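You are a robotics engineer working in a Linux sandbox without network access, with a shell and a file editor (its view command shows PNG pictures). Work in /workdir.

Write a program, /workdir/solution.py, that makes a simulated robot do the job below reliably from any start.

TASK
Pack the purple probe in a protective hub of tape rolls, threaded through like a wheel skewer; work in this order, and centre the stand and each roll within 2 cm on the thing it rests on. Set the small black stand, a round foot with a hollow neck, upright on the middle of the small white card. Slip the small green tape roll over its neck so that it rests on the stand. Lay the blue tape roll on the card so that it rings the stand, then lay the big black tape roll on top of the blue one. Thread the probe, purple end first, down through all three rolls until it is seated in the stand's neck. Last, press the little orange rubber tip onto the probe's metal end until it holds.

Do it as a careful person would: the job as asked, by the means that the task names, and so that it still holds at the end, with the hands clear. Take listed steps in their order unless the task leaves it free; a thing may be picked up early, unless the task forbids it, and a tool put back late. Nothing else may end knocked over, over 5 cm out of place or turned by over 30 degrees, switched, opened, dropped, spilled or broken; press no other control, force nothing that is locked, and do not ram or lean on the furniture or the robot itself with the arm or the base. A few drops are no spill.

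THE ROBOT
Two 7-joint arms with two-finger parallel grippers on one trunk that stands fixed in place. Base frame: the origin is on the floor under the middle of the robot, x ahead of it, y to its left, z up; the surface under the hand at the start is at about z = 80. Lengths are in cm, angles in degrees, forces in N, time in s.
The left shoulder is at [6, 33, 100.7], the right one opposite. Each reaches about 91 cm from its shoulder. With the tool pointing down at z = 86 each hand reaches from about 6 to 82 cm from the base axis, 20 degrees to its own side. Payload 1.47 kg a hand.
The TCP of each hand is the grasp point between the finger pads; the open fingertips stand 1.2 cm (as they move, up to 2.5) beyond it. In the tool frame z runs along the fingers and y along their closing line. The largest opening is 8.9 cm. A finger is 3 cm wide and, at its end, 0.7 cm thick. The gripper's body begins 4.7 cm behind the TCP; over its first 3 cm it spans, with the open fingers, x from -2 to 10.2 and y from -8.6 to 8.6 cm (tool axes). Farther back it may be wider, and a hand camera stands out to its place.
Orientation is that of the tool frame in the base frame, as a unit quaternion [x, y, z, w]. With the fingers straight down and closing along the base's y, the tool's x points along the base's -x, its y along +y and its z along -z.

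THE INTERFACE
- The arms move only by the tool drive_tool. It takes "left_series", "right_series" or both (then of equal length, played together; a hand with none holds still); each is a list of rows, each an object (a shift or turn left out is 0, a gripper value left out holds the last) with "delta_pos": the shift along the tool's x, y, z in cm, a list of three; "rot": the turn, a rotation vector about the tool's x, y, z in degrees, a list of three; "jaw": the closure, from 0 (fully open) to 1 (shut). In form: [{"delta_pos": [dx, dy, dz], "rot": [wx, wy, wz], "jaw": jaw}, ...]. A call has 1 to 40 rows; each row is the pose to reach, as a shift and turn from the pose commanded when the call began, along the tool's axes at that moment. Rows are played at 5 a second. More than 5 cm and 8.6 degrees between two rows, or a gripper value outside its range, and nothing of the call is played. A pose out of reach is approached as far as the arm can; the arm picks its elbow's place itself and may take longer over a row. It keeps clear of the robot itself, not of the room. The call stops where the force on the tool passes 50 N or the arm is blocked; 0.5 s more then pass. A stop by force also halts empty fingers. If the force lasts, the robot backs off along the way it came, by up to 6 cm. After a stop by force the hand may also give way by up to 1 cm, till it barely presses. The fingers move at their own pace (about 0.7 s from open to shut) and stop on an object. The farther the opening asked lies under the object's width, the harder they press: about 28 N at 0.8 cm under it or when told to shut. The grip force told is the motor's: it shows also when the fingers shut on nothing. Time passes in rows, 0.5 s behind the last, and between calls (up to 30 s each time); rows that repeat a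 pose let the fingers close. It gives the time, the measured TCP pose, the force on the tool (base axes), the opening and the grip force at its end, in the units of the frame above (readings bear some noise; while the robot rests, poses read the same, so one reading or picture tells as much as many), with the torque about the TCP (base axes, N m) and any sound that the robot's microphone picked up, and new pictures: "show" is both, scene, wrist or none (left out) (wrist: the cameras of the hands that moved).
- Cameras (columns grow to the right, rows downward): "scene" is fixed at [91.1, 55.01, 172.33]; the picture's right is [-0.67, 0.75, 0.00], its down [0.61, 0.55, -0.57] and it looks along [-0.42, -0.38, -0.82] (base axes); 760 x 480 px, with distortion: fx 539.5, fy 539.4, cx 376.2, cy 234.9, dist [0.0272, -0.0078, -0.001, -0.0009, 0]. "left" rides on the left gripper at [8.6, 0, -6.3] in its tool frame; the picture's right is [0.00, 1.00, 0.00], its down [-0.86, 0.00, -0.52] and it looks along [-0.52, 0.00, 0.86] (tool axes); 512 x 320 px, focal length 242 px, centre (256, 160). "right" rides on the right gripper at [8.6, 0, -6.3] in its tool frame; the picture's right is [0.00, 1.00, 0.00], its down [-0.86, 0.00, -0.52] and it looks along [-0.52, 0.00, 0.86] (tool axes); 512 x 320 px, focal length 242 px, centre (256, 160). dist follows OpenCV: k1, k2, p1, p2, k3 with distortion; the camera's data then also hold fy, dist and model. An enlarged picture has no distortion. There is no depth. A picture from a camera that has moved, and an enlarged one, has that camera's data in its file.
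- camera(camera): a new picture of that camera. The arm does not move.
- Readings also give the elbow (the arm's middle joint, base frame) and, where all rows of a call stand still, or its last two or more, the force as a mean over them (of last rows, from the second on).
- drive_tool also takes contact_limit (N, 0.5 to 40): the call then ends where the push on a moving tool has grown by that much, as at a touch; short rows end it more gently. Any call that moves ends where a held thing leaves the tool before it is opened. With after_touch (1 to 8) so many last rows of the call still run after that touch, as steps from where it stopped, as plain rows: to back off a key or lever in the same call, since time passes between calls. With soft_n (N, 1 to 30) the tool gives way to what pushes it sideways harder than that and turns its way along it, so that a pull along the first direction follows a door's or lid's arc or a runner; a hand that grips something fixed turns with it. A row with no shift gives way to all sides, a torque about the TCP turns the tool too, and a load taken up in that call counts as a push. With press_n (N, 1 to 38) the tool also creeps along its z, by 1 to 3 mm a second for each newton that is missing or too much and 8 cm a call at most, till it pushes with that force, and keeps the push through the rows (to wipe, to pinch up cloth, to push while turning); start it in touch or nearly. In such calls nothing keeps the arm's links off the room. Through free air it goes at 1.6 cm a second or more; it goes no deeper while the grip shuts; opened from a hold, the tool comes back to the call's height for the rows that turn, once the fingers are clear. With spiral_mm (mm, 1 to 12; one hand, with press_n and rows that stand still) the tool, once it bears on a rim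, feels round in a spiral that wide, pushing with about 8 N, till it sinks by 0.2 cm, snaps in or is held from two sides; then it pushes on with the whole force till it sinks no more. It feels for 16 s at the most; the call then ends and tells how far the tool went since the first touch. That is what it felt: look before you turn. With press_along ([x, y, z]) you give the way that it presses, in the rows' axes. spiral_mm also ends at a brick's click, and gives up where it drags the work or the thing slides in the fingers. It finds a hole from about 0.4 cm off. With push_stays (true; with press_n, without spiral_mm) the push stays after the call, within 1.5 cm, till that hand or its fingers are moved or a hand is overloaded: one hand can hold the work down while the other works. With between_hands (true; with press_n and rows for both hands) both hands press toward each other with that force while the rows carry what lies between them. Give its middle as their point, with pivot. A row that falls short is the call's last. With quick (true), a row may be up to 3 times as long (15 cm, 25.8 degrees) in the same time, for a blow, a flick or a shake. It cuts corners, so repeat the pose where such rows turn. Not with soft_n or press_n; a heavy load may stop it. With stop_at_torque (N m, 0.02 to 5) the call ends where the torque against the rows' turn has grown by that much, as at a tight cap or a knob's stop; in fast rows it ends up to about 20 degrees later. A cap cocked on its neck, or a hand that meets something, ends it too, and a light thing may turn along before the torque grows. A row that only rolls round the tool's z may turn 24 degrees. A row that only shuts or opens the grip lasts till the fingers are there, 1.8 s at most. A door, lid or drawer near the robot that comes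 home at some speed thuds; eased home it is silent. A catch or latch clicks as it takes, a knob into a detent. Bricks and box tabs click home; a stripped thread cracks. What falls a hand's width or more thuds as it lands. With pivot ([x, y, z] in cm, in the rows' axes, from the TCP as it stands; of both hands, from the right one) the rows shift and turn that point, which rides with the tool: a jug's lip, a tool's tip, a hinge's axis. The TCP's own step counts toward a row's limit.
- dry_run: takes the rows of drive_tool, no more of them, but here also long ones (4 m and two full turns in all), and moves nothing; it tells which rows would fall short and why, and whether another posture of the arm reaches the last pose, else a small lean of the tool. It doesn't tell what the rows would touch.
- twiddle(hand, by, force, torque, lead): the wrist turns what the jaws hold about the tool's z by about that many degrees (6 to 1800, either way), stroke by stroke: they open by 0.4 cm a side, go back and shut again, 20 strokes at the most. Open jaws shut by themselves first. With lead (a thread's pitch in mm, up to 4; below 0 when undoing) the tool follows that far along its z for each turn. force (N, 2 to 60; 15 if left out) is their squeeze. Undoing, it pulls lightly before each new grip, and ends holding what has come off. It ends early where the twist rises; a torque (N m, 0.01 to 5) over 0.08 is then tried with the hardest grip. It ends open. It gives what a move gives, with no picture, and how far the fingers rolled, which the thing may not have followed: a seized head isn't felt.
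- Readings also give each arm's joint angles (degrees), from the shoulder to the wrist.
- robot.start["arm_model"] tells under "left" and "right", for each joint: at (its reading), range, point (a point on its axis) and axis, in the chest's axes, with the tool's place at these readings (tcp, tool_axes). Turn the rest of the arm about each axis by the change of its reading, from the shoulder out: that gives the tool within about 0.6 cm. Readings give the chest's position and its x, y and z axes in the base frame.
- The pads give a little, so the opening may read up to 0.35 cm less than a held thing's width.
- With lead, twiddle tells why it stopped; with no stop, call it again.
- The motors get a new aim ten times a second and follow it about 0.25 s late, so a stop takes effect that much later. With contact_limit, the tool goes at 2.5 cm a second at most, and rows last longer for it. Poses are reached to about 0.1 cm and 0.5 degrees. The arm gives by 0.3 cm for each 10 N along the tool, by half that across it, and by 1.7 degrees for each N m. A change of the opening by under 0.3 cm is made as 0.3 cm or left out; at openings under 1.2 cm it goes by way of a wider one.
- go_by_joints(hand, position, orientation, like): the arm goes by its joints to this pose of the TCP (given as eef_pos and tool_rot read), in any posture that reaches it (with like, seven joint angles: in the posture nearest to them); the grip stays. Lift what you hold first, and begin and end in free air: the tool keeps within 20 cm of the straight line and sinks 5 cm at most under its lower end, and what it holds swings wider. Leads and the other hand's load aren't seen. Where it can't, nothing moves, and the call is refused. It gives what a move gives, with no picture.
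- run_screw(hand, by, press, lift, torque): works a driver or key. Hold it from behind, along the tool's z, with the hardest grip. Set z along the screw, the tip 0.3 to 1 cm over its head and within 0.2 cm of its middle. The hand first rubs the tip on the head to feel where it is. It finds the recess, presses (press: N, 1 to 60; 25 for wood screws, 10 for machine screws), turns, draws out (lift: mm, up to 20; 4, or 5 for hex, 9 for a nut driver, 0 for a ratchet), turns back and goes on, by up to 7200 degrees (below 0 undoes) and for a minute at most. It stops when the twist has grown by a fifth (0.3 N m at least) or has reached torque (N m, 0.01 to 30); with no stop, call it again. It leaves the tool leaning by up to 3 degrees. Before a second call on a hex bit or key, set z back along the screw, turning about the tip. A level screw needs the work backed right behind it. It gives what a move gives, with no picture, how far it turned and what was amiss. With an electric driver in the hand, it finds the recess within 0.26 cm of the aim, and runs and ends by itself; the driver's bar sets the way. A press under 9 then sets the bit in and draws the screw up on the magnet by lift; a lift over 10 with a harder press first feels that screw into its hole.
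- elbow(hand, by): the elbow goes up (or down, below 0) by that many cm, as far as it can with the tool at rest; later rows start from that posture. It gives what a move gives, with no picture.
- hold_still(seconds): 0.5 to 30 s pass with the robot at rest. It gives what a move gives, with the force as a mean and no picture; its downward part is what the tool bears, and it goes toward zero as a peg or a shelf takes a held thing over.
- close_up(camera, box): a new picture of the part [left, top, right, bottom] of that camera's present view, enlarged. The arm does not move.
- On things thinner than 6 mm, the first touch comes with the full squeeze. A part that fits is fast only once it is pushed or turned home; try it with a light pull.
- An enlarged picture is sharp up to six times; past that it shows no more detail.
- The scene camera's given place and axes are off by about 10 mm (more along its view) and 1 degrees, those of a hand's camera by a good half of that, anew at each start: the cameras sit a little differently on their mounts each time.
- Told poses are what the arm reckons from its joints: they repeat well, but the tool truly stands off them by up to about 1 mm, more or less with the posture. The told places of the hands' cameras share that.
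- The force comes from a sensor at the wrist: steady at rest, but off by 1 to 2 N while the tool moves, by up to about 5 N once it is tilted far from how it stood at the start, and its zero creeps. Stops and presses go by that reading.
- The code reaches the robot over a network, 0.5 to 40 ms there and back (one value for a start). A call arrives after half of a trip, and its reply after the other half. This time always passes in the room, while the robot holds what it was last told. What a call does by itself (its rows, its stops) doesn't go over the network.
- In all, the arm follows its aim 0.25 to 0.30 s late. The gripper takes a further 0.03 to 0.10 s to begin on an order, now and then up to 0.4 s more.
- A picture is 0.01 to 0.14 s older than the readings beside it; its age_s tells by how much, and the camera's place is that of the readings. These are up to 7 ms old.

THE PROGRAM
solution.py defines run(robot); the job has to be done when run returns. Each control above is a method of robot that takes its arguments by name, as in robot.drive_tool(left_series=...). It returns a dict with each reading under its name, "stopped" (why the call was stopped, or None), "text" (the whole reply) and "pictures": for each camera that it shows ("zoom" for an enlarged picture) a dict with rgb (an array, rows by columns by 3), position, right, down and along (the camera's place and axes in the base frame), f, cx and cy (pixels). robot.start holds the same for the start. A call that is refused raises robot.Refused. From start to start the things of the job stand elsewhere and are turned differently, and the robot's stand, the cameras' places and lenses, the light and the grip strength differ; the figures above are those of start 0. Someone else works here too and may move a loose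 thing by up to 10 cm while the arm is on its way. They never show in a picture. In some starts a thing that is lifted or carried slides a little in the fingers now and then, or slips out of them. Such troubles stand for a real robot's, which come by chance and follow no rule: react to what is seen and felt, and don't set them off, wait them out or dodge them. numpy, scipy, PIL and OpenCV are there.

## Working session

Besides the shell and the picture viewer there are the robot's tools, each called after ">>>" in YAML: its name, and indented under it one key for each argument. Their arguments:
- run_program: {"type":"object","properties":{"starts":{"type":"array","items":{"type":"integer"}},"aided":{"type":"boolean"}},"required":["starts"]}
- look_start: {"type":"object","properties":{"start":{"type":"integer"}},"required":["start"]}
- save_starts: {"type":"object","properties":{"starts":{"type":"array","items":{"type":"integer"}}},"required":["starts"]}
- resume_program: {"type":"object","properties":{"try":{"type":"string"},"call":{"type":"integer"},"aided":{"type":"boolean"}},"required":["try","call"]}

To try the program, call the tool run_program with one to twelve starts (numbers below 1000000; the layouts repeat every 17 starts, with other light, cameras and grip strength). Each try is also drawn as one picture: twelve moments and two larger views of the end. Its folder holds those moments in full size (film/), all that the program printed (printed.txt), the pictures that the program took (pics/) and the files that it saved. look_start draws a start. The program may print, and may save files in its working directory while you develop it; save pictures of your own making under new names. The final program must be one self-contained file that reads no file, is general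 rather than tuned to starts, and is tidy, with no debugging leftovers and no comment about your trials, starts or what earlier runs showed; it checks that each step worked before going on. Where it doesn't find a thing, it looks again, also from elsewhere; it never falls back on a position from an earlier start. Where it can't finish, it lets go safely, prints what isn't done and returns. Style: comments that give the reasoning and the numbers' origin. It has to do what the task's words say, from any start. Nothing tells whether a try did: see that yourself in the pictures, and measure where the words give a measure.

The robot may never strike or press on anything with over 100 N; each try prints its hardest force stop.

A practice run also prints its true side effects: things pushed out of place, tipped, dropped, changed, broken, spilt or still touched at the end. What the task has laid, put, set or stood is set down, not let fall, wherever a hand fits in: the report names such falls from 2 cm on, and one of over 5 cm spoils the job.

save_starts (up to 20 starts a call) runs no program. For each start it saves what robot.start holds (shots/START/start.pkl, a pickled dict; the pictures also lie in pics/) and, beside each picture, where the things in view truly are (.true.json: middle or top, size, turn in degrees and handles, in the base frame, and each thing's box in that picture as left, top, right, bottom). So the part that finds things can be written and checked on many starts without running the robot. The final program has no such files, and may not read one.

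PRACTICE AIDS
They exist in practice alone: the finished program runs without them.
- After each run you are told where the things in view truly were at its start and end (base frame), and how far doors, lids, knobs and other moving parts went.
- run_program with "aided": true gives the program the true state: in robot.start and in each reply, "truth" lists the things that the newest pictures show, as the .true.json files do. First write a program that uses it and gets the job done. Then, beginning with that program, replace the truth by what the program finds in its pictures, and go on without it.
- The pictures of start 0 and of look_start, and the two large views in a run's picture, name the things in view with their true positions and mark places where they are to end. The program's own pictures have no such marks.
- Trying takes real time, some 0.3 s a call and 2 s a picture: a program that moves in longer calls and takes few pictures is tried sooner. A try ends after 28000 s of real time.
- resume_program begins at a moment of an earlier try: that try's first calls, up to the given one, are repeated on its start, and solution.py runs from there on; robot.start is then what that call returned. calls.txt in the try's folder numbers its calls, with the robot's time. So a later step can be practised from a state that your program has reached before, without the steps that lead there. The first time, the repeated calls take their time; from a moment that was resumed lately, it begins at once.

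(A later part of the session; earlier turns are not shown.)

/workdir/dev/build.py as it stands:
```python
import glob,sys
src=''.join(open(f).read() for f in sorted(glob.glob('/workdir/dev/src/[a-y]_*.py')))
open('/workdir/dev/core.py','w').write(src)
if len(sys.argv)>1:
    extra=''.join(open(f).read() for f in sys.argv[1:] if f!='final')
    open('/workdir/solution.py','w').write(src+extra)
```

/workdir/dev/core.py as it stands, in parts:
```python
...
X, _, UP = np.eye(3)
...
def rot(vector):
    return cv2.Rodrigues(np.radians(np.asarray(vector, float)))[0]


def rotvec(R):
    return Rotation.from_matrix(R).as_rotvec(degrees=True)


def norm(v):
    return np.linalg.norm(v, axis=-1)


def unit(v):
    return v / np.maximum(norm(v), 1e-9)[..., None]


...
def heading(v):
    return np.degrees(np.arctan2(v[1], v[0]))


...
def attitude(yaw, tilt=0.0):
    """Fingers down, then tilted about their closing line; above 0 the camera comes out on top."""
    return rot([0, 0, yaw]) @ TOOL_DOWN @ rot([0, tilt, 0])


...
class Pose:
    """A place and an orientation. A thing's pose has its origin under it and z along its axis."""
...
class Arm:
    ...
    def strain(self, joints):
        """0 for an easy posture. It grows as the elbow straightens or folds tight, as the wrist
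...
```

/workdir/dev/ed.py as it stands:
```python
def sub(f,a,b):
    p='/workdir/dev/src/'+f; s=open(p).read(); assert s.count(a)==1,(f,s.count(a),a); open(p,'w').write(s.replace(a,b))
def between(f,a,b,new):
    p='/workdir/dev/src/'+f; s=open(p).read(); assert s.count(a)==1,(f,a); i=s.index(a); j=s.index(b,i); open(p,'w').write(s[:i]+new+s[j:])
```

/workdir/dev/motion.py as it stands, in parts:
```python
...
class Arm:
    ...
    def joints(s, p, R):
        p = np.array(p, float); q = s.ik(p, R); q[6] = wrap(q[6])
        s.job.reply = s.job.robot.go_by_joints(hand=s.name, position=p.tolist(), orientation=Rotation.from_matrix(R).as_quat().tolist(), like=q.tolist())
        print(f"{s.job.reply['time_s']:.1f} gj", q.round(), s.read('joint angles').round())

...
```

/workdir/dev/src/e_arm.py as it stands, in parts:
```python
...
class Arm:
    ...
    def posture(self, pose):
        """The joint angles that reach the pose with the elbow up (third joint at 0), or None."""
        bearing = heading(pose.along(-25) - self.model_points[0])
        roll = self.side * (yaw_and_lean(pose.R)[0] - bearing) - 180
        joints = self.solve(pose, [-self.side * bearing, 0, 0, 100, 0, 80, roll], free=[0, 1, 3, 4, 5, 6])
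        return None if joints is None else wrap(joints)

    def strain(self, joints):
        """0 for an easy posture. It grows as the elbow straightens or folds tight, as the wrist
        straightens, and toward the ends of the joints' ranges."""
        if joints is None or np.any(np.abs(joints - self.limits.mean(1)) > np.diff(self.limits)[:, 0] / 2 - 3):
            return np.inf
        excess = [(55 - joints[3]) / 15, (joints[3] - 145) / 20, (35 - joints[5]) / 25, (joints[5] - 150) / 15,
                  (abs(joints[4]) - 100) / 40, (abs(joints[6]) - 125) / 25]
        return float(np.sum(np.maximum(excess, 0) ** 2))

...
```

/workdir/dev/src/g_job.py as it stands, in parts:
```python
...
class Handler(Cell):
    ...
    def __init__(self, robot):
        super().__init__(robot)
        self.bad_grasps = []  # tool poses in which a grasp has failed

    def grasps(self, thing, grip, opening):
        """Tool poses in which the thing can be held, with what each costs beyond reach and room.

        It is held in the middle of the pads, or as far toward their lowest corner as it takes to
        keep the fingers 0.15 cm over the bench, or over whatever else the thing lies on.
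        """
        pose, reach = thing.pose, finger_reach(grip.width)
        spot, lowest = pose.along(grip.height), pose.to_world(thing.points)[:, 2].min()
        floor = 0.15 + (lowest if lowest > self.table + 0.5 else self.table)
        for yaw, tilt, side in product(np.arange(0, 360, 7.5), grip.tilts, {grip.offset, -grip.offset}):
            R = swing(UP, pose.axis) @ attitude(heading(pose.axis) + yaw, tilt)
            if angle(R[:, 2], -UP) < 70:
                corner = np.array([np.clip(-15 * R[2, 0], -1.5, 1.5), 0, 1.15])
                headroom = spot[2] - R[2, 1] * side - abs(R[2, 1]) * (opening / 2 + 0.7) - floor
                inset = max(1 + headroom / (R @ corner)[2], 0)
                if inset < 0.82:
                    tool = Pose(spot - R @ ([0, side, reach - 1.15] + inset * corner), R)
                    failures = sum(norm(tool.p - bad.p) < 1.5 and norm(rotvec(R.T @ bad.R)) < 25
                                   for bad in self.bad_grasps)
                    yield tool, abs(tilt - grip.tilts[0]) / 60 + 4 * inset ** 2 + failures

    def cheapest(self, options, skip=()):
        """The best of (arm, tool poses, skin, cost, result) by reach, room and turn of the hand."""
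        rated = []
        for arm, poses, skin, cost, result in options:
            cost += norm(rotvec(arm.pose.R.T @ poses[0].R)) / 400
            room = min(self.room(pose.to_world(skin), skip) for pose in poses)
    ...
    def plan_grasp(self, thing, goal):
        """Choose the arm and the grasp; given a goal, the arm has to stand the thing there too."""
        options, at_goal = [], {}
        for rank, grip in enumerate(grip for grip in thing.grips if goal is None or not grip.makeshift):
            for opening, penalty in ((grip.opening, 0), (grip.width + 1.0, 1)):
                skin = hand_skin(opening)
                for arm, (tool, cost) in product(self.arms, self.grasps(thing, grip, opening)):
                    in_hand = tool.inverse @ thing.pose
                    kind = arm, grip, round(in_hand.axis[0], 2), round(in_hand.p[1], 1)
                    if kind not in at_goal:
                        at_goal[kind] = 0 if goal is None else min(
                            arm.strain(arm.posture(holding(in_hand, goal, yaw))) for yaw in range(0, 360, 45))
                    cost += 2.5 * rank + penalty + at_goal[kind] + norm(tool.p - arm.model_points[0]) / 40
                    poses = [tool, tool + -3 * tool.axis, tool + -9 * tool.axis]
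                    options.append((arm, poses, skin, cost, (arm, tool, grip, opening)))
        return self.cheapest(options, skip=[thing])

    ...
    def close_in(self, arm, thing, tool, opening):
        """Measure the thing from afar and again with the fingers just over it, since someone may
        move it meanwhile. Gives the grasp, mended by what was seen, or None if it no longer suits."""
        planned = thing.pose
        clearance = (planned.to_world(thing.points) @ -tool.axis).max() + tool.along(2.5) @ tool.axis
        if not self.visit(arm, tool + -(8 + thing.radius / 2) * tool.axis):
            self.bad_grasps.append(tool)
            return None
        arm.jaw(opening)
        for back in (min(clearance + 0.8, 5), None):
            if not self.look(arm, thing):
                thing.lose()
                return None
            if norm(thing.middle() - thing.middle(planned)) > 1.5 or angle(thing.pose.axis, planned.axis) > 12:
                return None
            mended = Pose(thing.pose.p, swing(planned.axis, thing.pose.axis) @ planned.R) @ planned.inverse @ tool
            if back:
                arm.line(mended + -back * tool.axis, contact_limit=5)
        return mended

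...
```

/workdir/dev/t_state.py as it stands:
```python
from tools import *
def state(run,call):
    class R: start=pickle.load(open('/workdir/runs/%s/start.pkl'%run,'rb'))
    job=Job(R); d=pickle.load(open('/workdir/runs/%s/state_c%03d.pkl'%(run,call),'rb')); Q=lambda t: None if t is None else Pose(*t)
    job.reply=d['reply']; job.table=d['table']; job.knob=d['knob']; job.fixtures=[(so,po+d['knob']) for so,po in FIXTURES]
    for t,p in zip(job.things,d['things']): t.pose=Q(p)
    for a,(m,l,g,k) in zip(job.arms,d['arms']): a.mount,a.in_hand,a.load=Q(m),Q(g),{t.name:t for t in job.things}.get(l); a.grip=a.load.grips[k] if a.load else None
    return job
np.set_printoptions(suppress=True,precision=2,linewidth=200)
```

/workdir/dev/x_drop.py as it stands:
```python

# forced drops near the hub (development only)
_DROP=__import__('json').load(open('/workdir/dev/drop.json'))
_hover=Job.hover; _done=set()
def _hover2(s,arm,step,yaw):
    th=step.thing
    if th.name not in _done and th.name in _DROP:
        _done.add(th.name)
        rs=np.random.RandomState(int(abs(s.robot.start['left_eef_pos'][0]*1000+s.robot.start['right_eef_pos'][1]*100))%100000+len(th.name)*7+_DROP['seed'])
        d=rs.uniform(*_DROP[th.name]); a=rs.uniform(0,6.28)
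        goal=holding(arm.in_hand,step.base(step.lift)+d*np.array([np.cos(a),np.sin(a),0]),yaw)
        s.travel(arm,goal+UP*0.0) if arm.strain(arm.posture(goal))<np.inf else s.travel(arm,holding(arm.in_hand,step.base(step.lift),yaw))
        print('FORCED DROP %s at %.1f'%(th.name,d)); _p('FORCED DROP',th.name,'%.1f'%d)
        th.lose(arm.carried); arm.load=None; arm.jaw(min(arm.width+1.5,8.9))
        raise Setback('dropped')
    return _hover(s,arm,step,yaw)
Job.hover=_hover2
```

```bash
cd /workdir/dev; python3 - <<'EOF'
from ed import *
sub('g_job.py','''        self.bad_grasps = []  # tool poses in which a grasp has failed
''','''        self.bad_grasps = []  # the arm and the tool pose of each grasp that has failed
''')
sub('g_job.py','''                    failures = sum(norm(tool.p - bad.p) < 1.5 and norm(rotvec(R.T @ bad.R)) < 25
                                   for bad in self.bad_grasps)
                    yield tool, abs(tilt - grip.tilts[0]) / 60 + 4 * inset ** 2 + failures
''','''                    yield tool, abs(tilt - grip.tilts[0]) / 60 + 4 * inset ** 2

    def failures(self, arm, tool):
        """How often this arm has failed with a grasp like this one."""
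        return sum(other is arm and norm(tool.p - bad.p) < 1.5 and norm(rotvec(tool.R.T @ bad.R)) < 25
                   for other, bad in self.bad_grasps)
''')
sub('g_job.py','''                    poses = [tool, tool + -3 * tool.axis, tool + -9 * tool.axis]
''','''                    cost += (0, 1, 3, np.inf)[min(self.failures(arm, tool), 3)]
                    poses = [tool, tool + -3 * tool.axis, tool + -9 * tool.axis]
''')
sub('g_job.py','''            self.bad_grasps.append(tool)
            return None''','''            self.bad_grasps.append((arm, tool))
            return None''')
sub('g_job.py','''            self.bad_grasps.append(tool)
            return False''','''            self.bad_grasps.append((arm, tool))
            return False''')
sub('e_arm.py','''        """0 for an easy posture. It grows as the elbow straightens or folds tight, as the wrist
        straightens, and toward the ends of the joints' ranges."""''','''        """0 for an easy posture. It grows as the arm swings across the trunk, as the elbow straightens
        or folds tight, as the wrist straightens, and toward the ends of the joints' ranges."""''')
sub('e_arm.py','''        excess = [(55 - joints[3]) / 15, (joints[3] - 145) / 20, (35 - joints[5]) / 25, (joints[5] - 150) / 15,
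                  (abs(joints[4]) - 100) / 40, (abs(joints[6]) - 125) / 25]''','''        excess = [(joints[0] - 65) / 12, (55 - joints[3]) / 15, (joints[3] - 145) / 20, (abs(joints[4]) - 100) / 40,
                  (35 - joints[5]) / 25, (joints[5] - 150) / 15, (abs(joints[6]) - 125) / 25]''')
EOF
python3 build.py; cd ..; cat runs/02[1-4]*/log.txt | grep -o "mv [lr] .* J \[ *-*[0-9]*" | awk '{j=$NF; gsub(/\[/,"",j); h[int(j/10)*10]++} END{for(k in h) if(k+0>=40) print k,h[k]}' | sort -n | tr '\n' ';'
```

```text
40 113;50 129;60 60;70 64;80 20;90 4;100 1;
```

```bash
cd /workdir/dev; python3 - <<'EOF'
from t_state import *
job=state('026_start7',246)
cards=[(56,8),(48,-10),(45,10),(40,-4),(47,4),(52,3),(44,-7),(41,-3),(56,23),(49,13),(53,-5),(51,18),(54,18),(38,23),(38,-18),(60,-18),(62,30)]
for c in cards:
    middle=np.r_[c,80.]; out=[]
    for arm in job.arms:
        away = middle - arm.model_points[0]
        lean = rot(unit(np.cross(away, UP)) * np.clip((norm(away[:2]) - 58) / 0.6, 0, 28)); s=[]
        for turn, tilt, height in ((-100, 0, 24), (-100, 25, 14), (-100, 0, 10), (0, 0, 10), (100, 0, 10),(100, 25, 14), (100, 0, 24)):
            R = lean @ attitude(heading(away) + 180 + arm.side * turn, tilt); pose = Pose(middle - R[:, 2] * height / lean[2, 2], R)
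            s.append(round(arm.strain(arm.posture(pose)),1))
        out.append(s)
    print(c,[sum(x<4 for x in s) for s in out],max(max(x for x in s if x<99) for s in out))
EOF
echo '{"seed":1,"blue roll":[5,12],"probe":[3,12],"rubber tip":[9,14],"green roll":[5,10],"stand":[5,10],"black roll":[10,14]}' > drop.json; python3 build.py hook.py x_drop.py
```

```text
(56, 8) [7, 7] 0.0
(48, -10) [7, 7] 0.0
(45, 10) [7, 7] 0.0
(40, -4) [7, 7] 0.0
(47, 4) [7, 7] 0.0
(52, 3) [7, 7] 0.0
(44, -7) [7, 7] 0.0
(41, -3) [7, 7] 0.0
(56, 23) [7, 7] 0.3
(49, 13) [7, 7] 0.0
(53, -5) [7, 7] 0.0
(51, 18) [7, 7] 0.0
(54, 18) [7, 7] 0.1
(38, 23) [7, 7] 0.6
(38, -18) [7, 7] 0.3
(60, -18) [7, 7] 0.3
(62, 30) [7, 5] 0.0
```

>>> run_program:
  starts: [0,5,10,11,15]
  aided: true

```text
start 0: the program ran to its end; ended at 1609 s after 851 calls; force stops 0; side effects: log card was pushed out of place; picture: runs/027_start0/film.png
truly, at the start (base frame, cm): probe stand middle [69.8, 9.5, 82.7], turned -131.0 degrees; test log card middle [55.7, 7.7, 80.0], turned 77.0 degrees; insulating tape middle [49.7, 24.5, 80.9], turned 8.0 degrees; masking tape middle [60.2, 51.9, 81.2], turned -163.0 degrees; duct tape middle [45.9, -38.3, 82.4], turned 58.0 degrees; touch probe middle [45.6, -10.0, 80.8], turned -90.0 degrees; probe stand well top [69.8, 9.5, 80.8], turned -131.0 degrees; rubber tip middle [63.0, -2.0, 81.1], turned -90.0 degrees; meter switch middle [71.3, -16.7, 85.7], turned to 60.0 degrees (shut 0.0, open 60.0); log button middle [68.7, -23.5, 85.2], slid to -0.0 (shut 0.0, open 0.4)
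truly, at the end (base frame, cm): probe stand middle [49.1, -5.4, 82.8], turned -156.0 degrees; test log card middle [51.5, -0.4, 80.0], turned 79.0 degrees; insulating tape middle [48.9, -5.5, 82.3], turned 1.0 degrees; masking tape middle [49.5, -5.5, 81.3], turned -158.0 degrees; duct tape middle [43.6, 22.5, 82.4], turned -57.0 degrees; touch probe middle [42.4, -8.3, 80.8], turned -126.0 degrees; probe stand well top [49.1, -5.4, 80.9], turned -156.0 degrees; rubber tip middle [43.1, -16.2, 80.8], turned -59.0 degrees
truly, parts that move: meter switch turns from 0 (shut) to 60 (open) degrees: 60 at the start, 60 to 60 on the way, 60 at the end; log button slides from 0 (shut) to 4 (open) mm: -0 at the start, -0 to -0 on the way, -0 at the end; stop knob slides from 0 (shut) to 8 (open) mm: 0 at the start, 0 to 0 on the way, 0 at the end; plus jog button slides from 0 (shut) to 4 (open) mm: -0 at the start, -0 to -0 on the way, -0 at the end; minus jog button slides from 0 (shut) to 4 (open) mm: -0 at the start, -0 to -0 on the way, -0 at the end; turntable turns from 0 (shut) to 90 (open) degrees: 90 at the start, 90 to 90 on the way, 90 at the end; sweep button slides from 0 (shut) to 4 (open) mm: -0 at the start, -0 to -0 on the way, -0 at the end; force plate slides from 0 (shut) to 0 (open) mm: -0 at the start, -0 to -0 on the way, -0 at the end
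FORCED DROP stand at 5.7
dropped; trying again
set the stand on the card: done
FORCED DROP green roll at 9.4
dropped; trying again
slip the green roll over its neck: done
FORCED DROP blue roll at 7.7
dropped; trying again
lay the blue roll round the stand: done
FORCED DROP black roll at 13.6
dropped; trying again
lay the black roll on the blue one: done
FORCED DROP probe at 4.3
dropped; trying again
seat the probe in the neck: done
FORCED DROP rubber tip at 13.4
dropped; trying again
press the rubber tip onto the probe: not yet
the blue roll has been moved; trying again
the blue roll could not be taken; trying again
the blue roll could not be taken; trying again
the blue roll could not be taken; trying again
the blue roll could not be taken; trying again
the blue roll could not be taken; trying again
the blue roll could not be taken; trying again
the blue roll could not be taken; trying again
the blue roll could not be taken; trying again
the blue roll could not be taken; trying again
the blue roll could not be taken; trying again
the blue roll could not be taken; trying again
Stopped: too many attempts came to nothing.
Not done: lay the blue roll round the stand; lay the black roll on the blue one; seat the probe in the neck; press the rubber tip onto the probe.

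start 5: the program ran to its end; ended at 579 s after 314 calls; force stops 0; side effects: none; picture: runs/027_start5/film.png
truly, at the start (base frame, cm): probe stand middle [69.5, -1.4, 82.7], turned 80.0 degrees; test log card middle [51.6, 3.2, 80.0], turned -73.0 degrees; insulating tape middle [62.0, 26.2, 80.9], turned 18.0 degrees; masking tape middle [47.5, 18.0, 81.2], turned -102.0 degrees; duct tape middle [47.7, -31.5, 82.4], turned -128.0 degrees; touch probe middle [45.6, -20.0, 80.8], turned -90.0 degrees; probe stand well top [69.5, -1.4, 80.8], turned 80.0 degrees; rubber tip middle [63.0, -12.0, 81.1], turned -90.0 degrees; meter switch middle [71.3, -26.7, 85.7], turned to 60.0 degrees (shut 0.0, open 60.0); log button middle [68.7, -33.5, 85.2], slid to -0.0 (shut 0.0, open 0.4); tare button middle [72.5, -31.3, 85.2], slid to -0.0 (shut 0.0, open 0.4); clear button middle [72.5, -35.7, 85.2], slid to -0.0 (shut 0.0, open 0.4); unit dial middle [71.3, -40.3, 85.7], turned to -40.0 degrees (shut -40.0, open 40.0); plus jog button middle [69.2, 27.3, 85.6], slid to -0.0 (shut 0.0, open 0.4); minus jog button middle [69.2, 31.3, 85.6], slid to -0.0 (shut 0.0, open 0.4); stop knob middle [74.3, 24.9, 87.9], slid to 0.0 (shut 0.0, open 0.8)
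truly, at the end (base frame, cm): probe stand middle [51.7, 3.3, 82.8], turned 68.0 degrees; test log card middle [51.5, 3.3, 80.0], turned -72.0 degrees; insulating tape middle [51.9, 3.0, 82.3], turned 35.0 degrees; masking tape middle [51.6, 3.3, 81.3], turned -105.0 degrees; duct tape middle [51.7, 3.2, 85.0], turned -133.0 degrees; touch probe middle [51.8, 3.4, 87.3], turned -63.0 degrees; probe stand well top [51.7, 3.3, 80.9], turned 68.0 degrees
truly, parts that move: meter switch turns from 0 (shut) to 60 (open) degrees: 60 at the start, 60 to 60 on the way, 60 at the end; log button slides from 0 (shut) to 4 (open) mm: -0 at the start, -0 to -0 on the way, -0 at the end; tare button slides from 0 (shut) to 4 (open) mm: -0 at the start, -0 to -0 on the way, -0 at the end; clear button slides from 0 (shut) to 4 (open) mm: -0 at the start, -0 to -0 on the way, -0 at the end; unit dial turns from -40 (shut) to 40 (open) degrees: -40 at the start, -40 to -40 on the way, -40 at the end; plus jog button slides from 0 (shut) to 4 (open) mm: -0 at the start, -0 to -0 on the way, -0 at the end; minus jog button slides from 0 (shut) to 4 (open) mm: -0 at the start, -0 to -0 on the way, -0 at the end; stop knob slides from 0 (shut) to 8 (open) mm: 0 at the start, 0 to 0 on the way, 0 at the end
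FORCED DROP stand at 6.0
dropped; trying again
set the stand on the card: done
FORCED DROP green roll at 5.2
dropped; trying again
slip the green roll over its neck: done
FORCED DROP blue roll at 10.3
dropped; trying again
the blue roll slipped out of the fingers; trying again
lay the blue roll round the stand: done
FORCED DROP black roll at 10.1
dropped; trying again
lay the black roll on the blue one: done
FORCED DROP probe at 4.8
dropped; trying again
seat the probe in the neck: done
FORCED DROP rubber tip at 9.2
dropped; trying again
press the rubber tip onto the probe: done
All steps are done.

start 10: the program ran to its end; ended at 1062 s after 576 calls; force stops 0; side effects: none; picture: runs/027_start10/film.png
truly, at the start (base frame, cm): probe stand middle [69.1, -4.1, 82.7], turned -85.0 degrees; test log card middle [50.0, 6.7, 80.0], turned 163.0 degrees; insulating tape middle [61.0, 24.1, 80.9], turned 174.0 degrees; masking tape middle [60.4, 39.8, 81.2], turned -41.0 degrees; duct tape middle [45.3, -28.6, 82.4], turned 91.0 degrees; touch probe middle [45.6, -10.0, 80.8], turned -90.0 degrees; probe stand well top [69.1, -4.1, 80.8], turned -85.0 degrees; log button middle [68.7, -23.5, 85.2], slid to -0.0 (shut 0.0, open 0.4); meter switch middle [71.3, -16.7, 85.7], turned to 60.0 degrees (shut 0.0, open 60.0); rubber tip middle [63.0, -2.0, 81.1], turned -90.0 degrees; tare button middle [72.5, -21.3, 85.2], slid to -0.0 (shut 0.0, open 0.4); unit dial middle [71.3, -30.3, 85.7], turned to -40.0 degrees (shut -40.0, open 40.0); clear button middle [72.5, -25.7, 85.2], slid to -0.0 (shut 0.0, open 0.4); 20 g test weight middle [69.0, -41.3, 81.9], turned -90.0 degrees; 50 g test weight middle [69.0, -44.1, 82.2], turned -90.0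 degrees
truly, at the end (base frame, cm): probe stand middle [49.9, 6.6, 82.8], turned -84.0 degrees; test log card middle [50.0, 6.8, 80.0], turned 163.0 degrees; insulating tape middle [49.7, 6.3, 82.3], turned 177.0 degrees; masking tape middle [50.2, 6.8, 81.3], turned -35.0 degrees; duct tape middle [50.3, 6.7, 85.0], turned 121.0 degrees; touch probe middle [49.8, 6.6, 87.3], turned -123.0 degrees; probe stand well top [49.9, 6.6, 80.9], turned -84.0 degrees
truly, parts that move: log button slides from 0 (shut) to 4 (open) mm: -0 at the start, -0 to -0 on the way, -0 at the end; meter switch turns from 0 (shut) to 60 (open) degrees: 60 at the start, 60 to 60 on the way, 60 at the end; tare button slides from 0 (shut) to 4 (open) mm: -0 at the start, -0 to -0 on the way, -0 at the end; unit dial turns from -40 (shut) to 40 (open) degrees: -40 at the start, -40 to -40 on the way, -40 at the end; clear button slides from 0 (shut) to 4 (open) mm: -0 at the start, -0 to -0 on the way, -0 at the end; turntable turns from 0 (shut) to 90 (open) degrees: 90 at the start, 90 to 90 on the way, 90 at the end; force plate slides from 0 (shut) to 0 (open) mm: -0 at the start, -0 to -0 on the way, -0 at the end; plus jog button slides from 0 (shut) to 4 (open) mm: -0 at the start, -0 to -0 on the way, -0 at the end
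FORCED DROP stand at 5.3
dropped; trying again
set the stand on the card: done
FORCED DROP green roll at 5.7
dropped; trying again
slip the green roll over its neck: done
FORCED DROP blue roll at 6.2
dropped; trying again
lay the blue roll round the stand: done
FORCED DROP black roll at 10.5
dropped; trying again
lay the black roll on the blue one: done
FORCED DROP probe at 3.5
dropped; trying again
seat the probe in the neck: not yet
lay the black roll on the blue one: done
seat the probe in the neck: done
FORCED DROP rubber tip at 9.7
dropped; trying again
press the rubber tip onto the probe: not yet
lay the black roll on the blue one: done
seat the probe in the neck: done
press the rubber tip onto the probe: done
All steps are done.

start 11: the program ran to its end; ended at 672 s after 362 calls; force stops 0; side effects: probe/cap on the floor; picture: runs/027_start11/film.png
truly, at the start (base frame, cm): probe stand middle [65.4, 11.2, 82.7], turned 25.0 degrees; test log card middle [49.3, 12.9, 80.0], turned 113.0 degrees; insulating tape middle [51.7, 27.4, 80.9], turned 19.0 degrees; masking tape middle [54.6, 41.7, 81.2], turned -151.0 degrees; duct tape middle [43.0, -26.0, 82.4], turned -174.0 degrees; touch probe middle [45.6, -15.0, 80.8], turned -90.0 degrees; probe stand well top [65.4, 11.2, 80.8], turned 25.0 degrees; rubber tip middle [63.0, -7.0, 81.1], turned -90.0 degrees; meter switch middle [71.3, -21.7, 85.7], turned to 60.0 degrees (shut 0.0, open 60.0); log button middle [68.7, -28.5, 85.2], slid to -0.0 (shut 0.0, open 0.4); plus jog button middle [69.2, 32.3, 85.6], slid to -0.0 (shut 0.0, open 0.4); tare button middle [72.5, -26.3, 85.2], slid to -0.0 (shut 0.0, open 0.4); minus jog button middle [69.2, 36.3, 85.6], slid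 to -0.0 (shut 0.0, open 0.4); clear button middle [72.5, -30.7, 85.2], slid to -0.0 (shut 0.0, open 0.4); sweep button middle [69.2, 40.7, 85.6], slid to -0.0 (shut 0.0, open 0.4); stop knob middle [74.3, 29.9, 87.9], slid to 0.0 (shut 0.0, open 0.8)
truly, at the end (base frame, cm): probe stand middle [49.0, 12.5, 82.8], turned 26.0 degrees; test log card middle [48.9, 12.9, 80.0], turned 111.0 degrees; insulating tape middle [49.2, 12.5, 82.3], turned 14.0 degrees; masking tape middle [48.8, 12.8, 81.3], turned -148.0 degrees; duct tape middle [48.9, 12.7, 85.0], turned -161.0 degrees; touch probe middle [49.0, 12.5, 87.3], turned 33.0 degrees
truly, parts that move: meter switch turns from 0 (shut) to 60 (open) degrees: 60 at the start, 60 to 60 on the way, 60 at the end; log button slides from 0 (shut) to 4 (open) mm: -0 at the start, -0 to -0 on the way, -0 at the end; plus jog button slides from 0 (shut) to 4 (open) mm: -0 at the start, -0 to -0 on the way, -0 at the end; tare button slides from 0 (shut) to 4 (open) mm: -0 at the start, -0 to -0 on the way, -0 at the end; minus jog button slides from 0 (shut) to 4 (open) mm: -0 at the start, -0 to -0 on the way, -0 at the end; clear button slides from 0 (shut) to 4 (open) mm: -0 at the start, -0 to -0 on the way, -0 at the end; sweep button slides from 0 (shut) to 4 (open) mm: -0 at the start, -0 to -0 on the way, -0 at the end; stop knob slides from 0 (shut) to 8 (open) mm: 0 at the start, 0 to 0 on the way, 0 at the end
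FORCED DROP stand at 7.2
dropped; trying again
set the stand on the card: done
FORCED DROP green roll at 9.4
dropped; trying again
slip the green roll over its neck: done
FORCED DROP blue roll at 8.4
dropped; trying again
the blue roll slipped out of the fingers; trying again
lay the blue roll round the stand: done
FORCED DROP black roll at 13.5
dropped; trying again
lay the black roll on the blue one: done
FORCED DROP probe at 7.0
dropped; trying again
seat the probe in the neck: not yet
seat the probe in the neck: done
FORCED DROP rubber tip at 13.4
dropped; trying again
Stopped: the rubber tip is nowhere to be seen.
Not done: press the rubber tip onto the probe.

start 15: the program ran to its end; ended at 136 s after 83 calls; force stops 0; side effects: none; picture: runs/027_start15/film.png
truly, at the start (base frame, cm): probe stand middle [76.4, 7.5, 82.7], turned 11.0 degrees; test log card middle [50.7, 18.1, 80.0], turned 47.0 degrees; insulating tape middle [48.9, 3.0, 80.9], turned 66.0 degrees; masking tape middle [58.4, 36.5, 81.2], turned -29.0 degrees; duct tape middle [59.9, -44.7, 82.4], turned -157.0 degrees; touch probe middle [50.6, -15.0, 80.8], turned -90.0 degrees; probe stand well top [76.4, 7.5, 80.8], turned 11.0 degrees; rubber tip middle [68.0, -7.0, 81.1], turned -90.0 degrees; plus jog button middle [74.2, 32.3, 85.6], slid to -0.0 (shut 0.0, open 0.4); minus jog button middle [74.2, 36.3, 85.6], slid to -0.0 (shut 0.0, open 0.4); stop knob middle [79.3, 29.9, 87.9], slid to 0.0 (shut 0.0, open 0.8); sweep button middle [74.2, 40.7, 85.6], slid to -0.0 (shut 0.0, open 0.4)
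truly, at the end (base frame, cm): probe stand middle [76.4, 7.5, 82.7], turned 11.0 degrees; test log card middle [50.7, 18.1, 80.0], turned 47.0 degrees; insulating tape middle [48.9, 3.0, 80.9], turned 66.0 degrees; masking tape middle [58.4, 36.5, 81.2], turned -29.0 degrees; duct tape middle [59.9, -44.7, 82.4], turned -157.0 degrees; touch probe middle [50.6, -15.0, 80.8], turned -90.0 degrees; probe stand well top [76.4, 7.5, 80.8], turned 11.0 degrees
truly, parts that move: plus jog button slides from 0 (shut) to 4 (open) mm: -0 at the start, -0 to -0 on the way, -0 at the end; minus jog button slides from 0 (shut) to 4 (open) mm: -0 at the start, -0 to -0 on the way, -0 at the end; stop knob slides from 0 (shut) to 8 (open) mm: 0 at the start, 0 to 0 on the way, 0 at the end; sweep button slides from 0 (shut) to 4 (open) mm: -0 at the start, -0 to -0 on the way, -0 at the end; angle dial turns from -120 (shut) to 120 (open) degrees: 120 at the start, 120 to 120 on the way, 120 at the end; speed dial turns from -40 (shut) to 40 (open) degrees: 40 at the start, 40 to 40 on the way, 40 at the end; go button slides from 0 (shut) to 4 (open) mm: -0 at the start, -0 to -0 on the way, -0 at the end; turntable turns from 0 (shut) to 90 (open) degrees: 90 at the start, 90 to 90 on the way, 90 at the end
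Stopped: the right camera could not be calibrated.
Not done: set the stand on the card; slip the green roll over its neck; lay the blue roll round the stand; lay the black roll on the blue one; seat the probe in the neck; press the rubber tip onto the probe.
```

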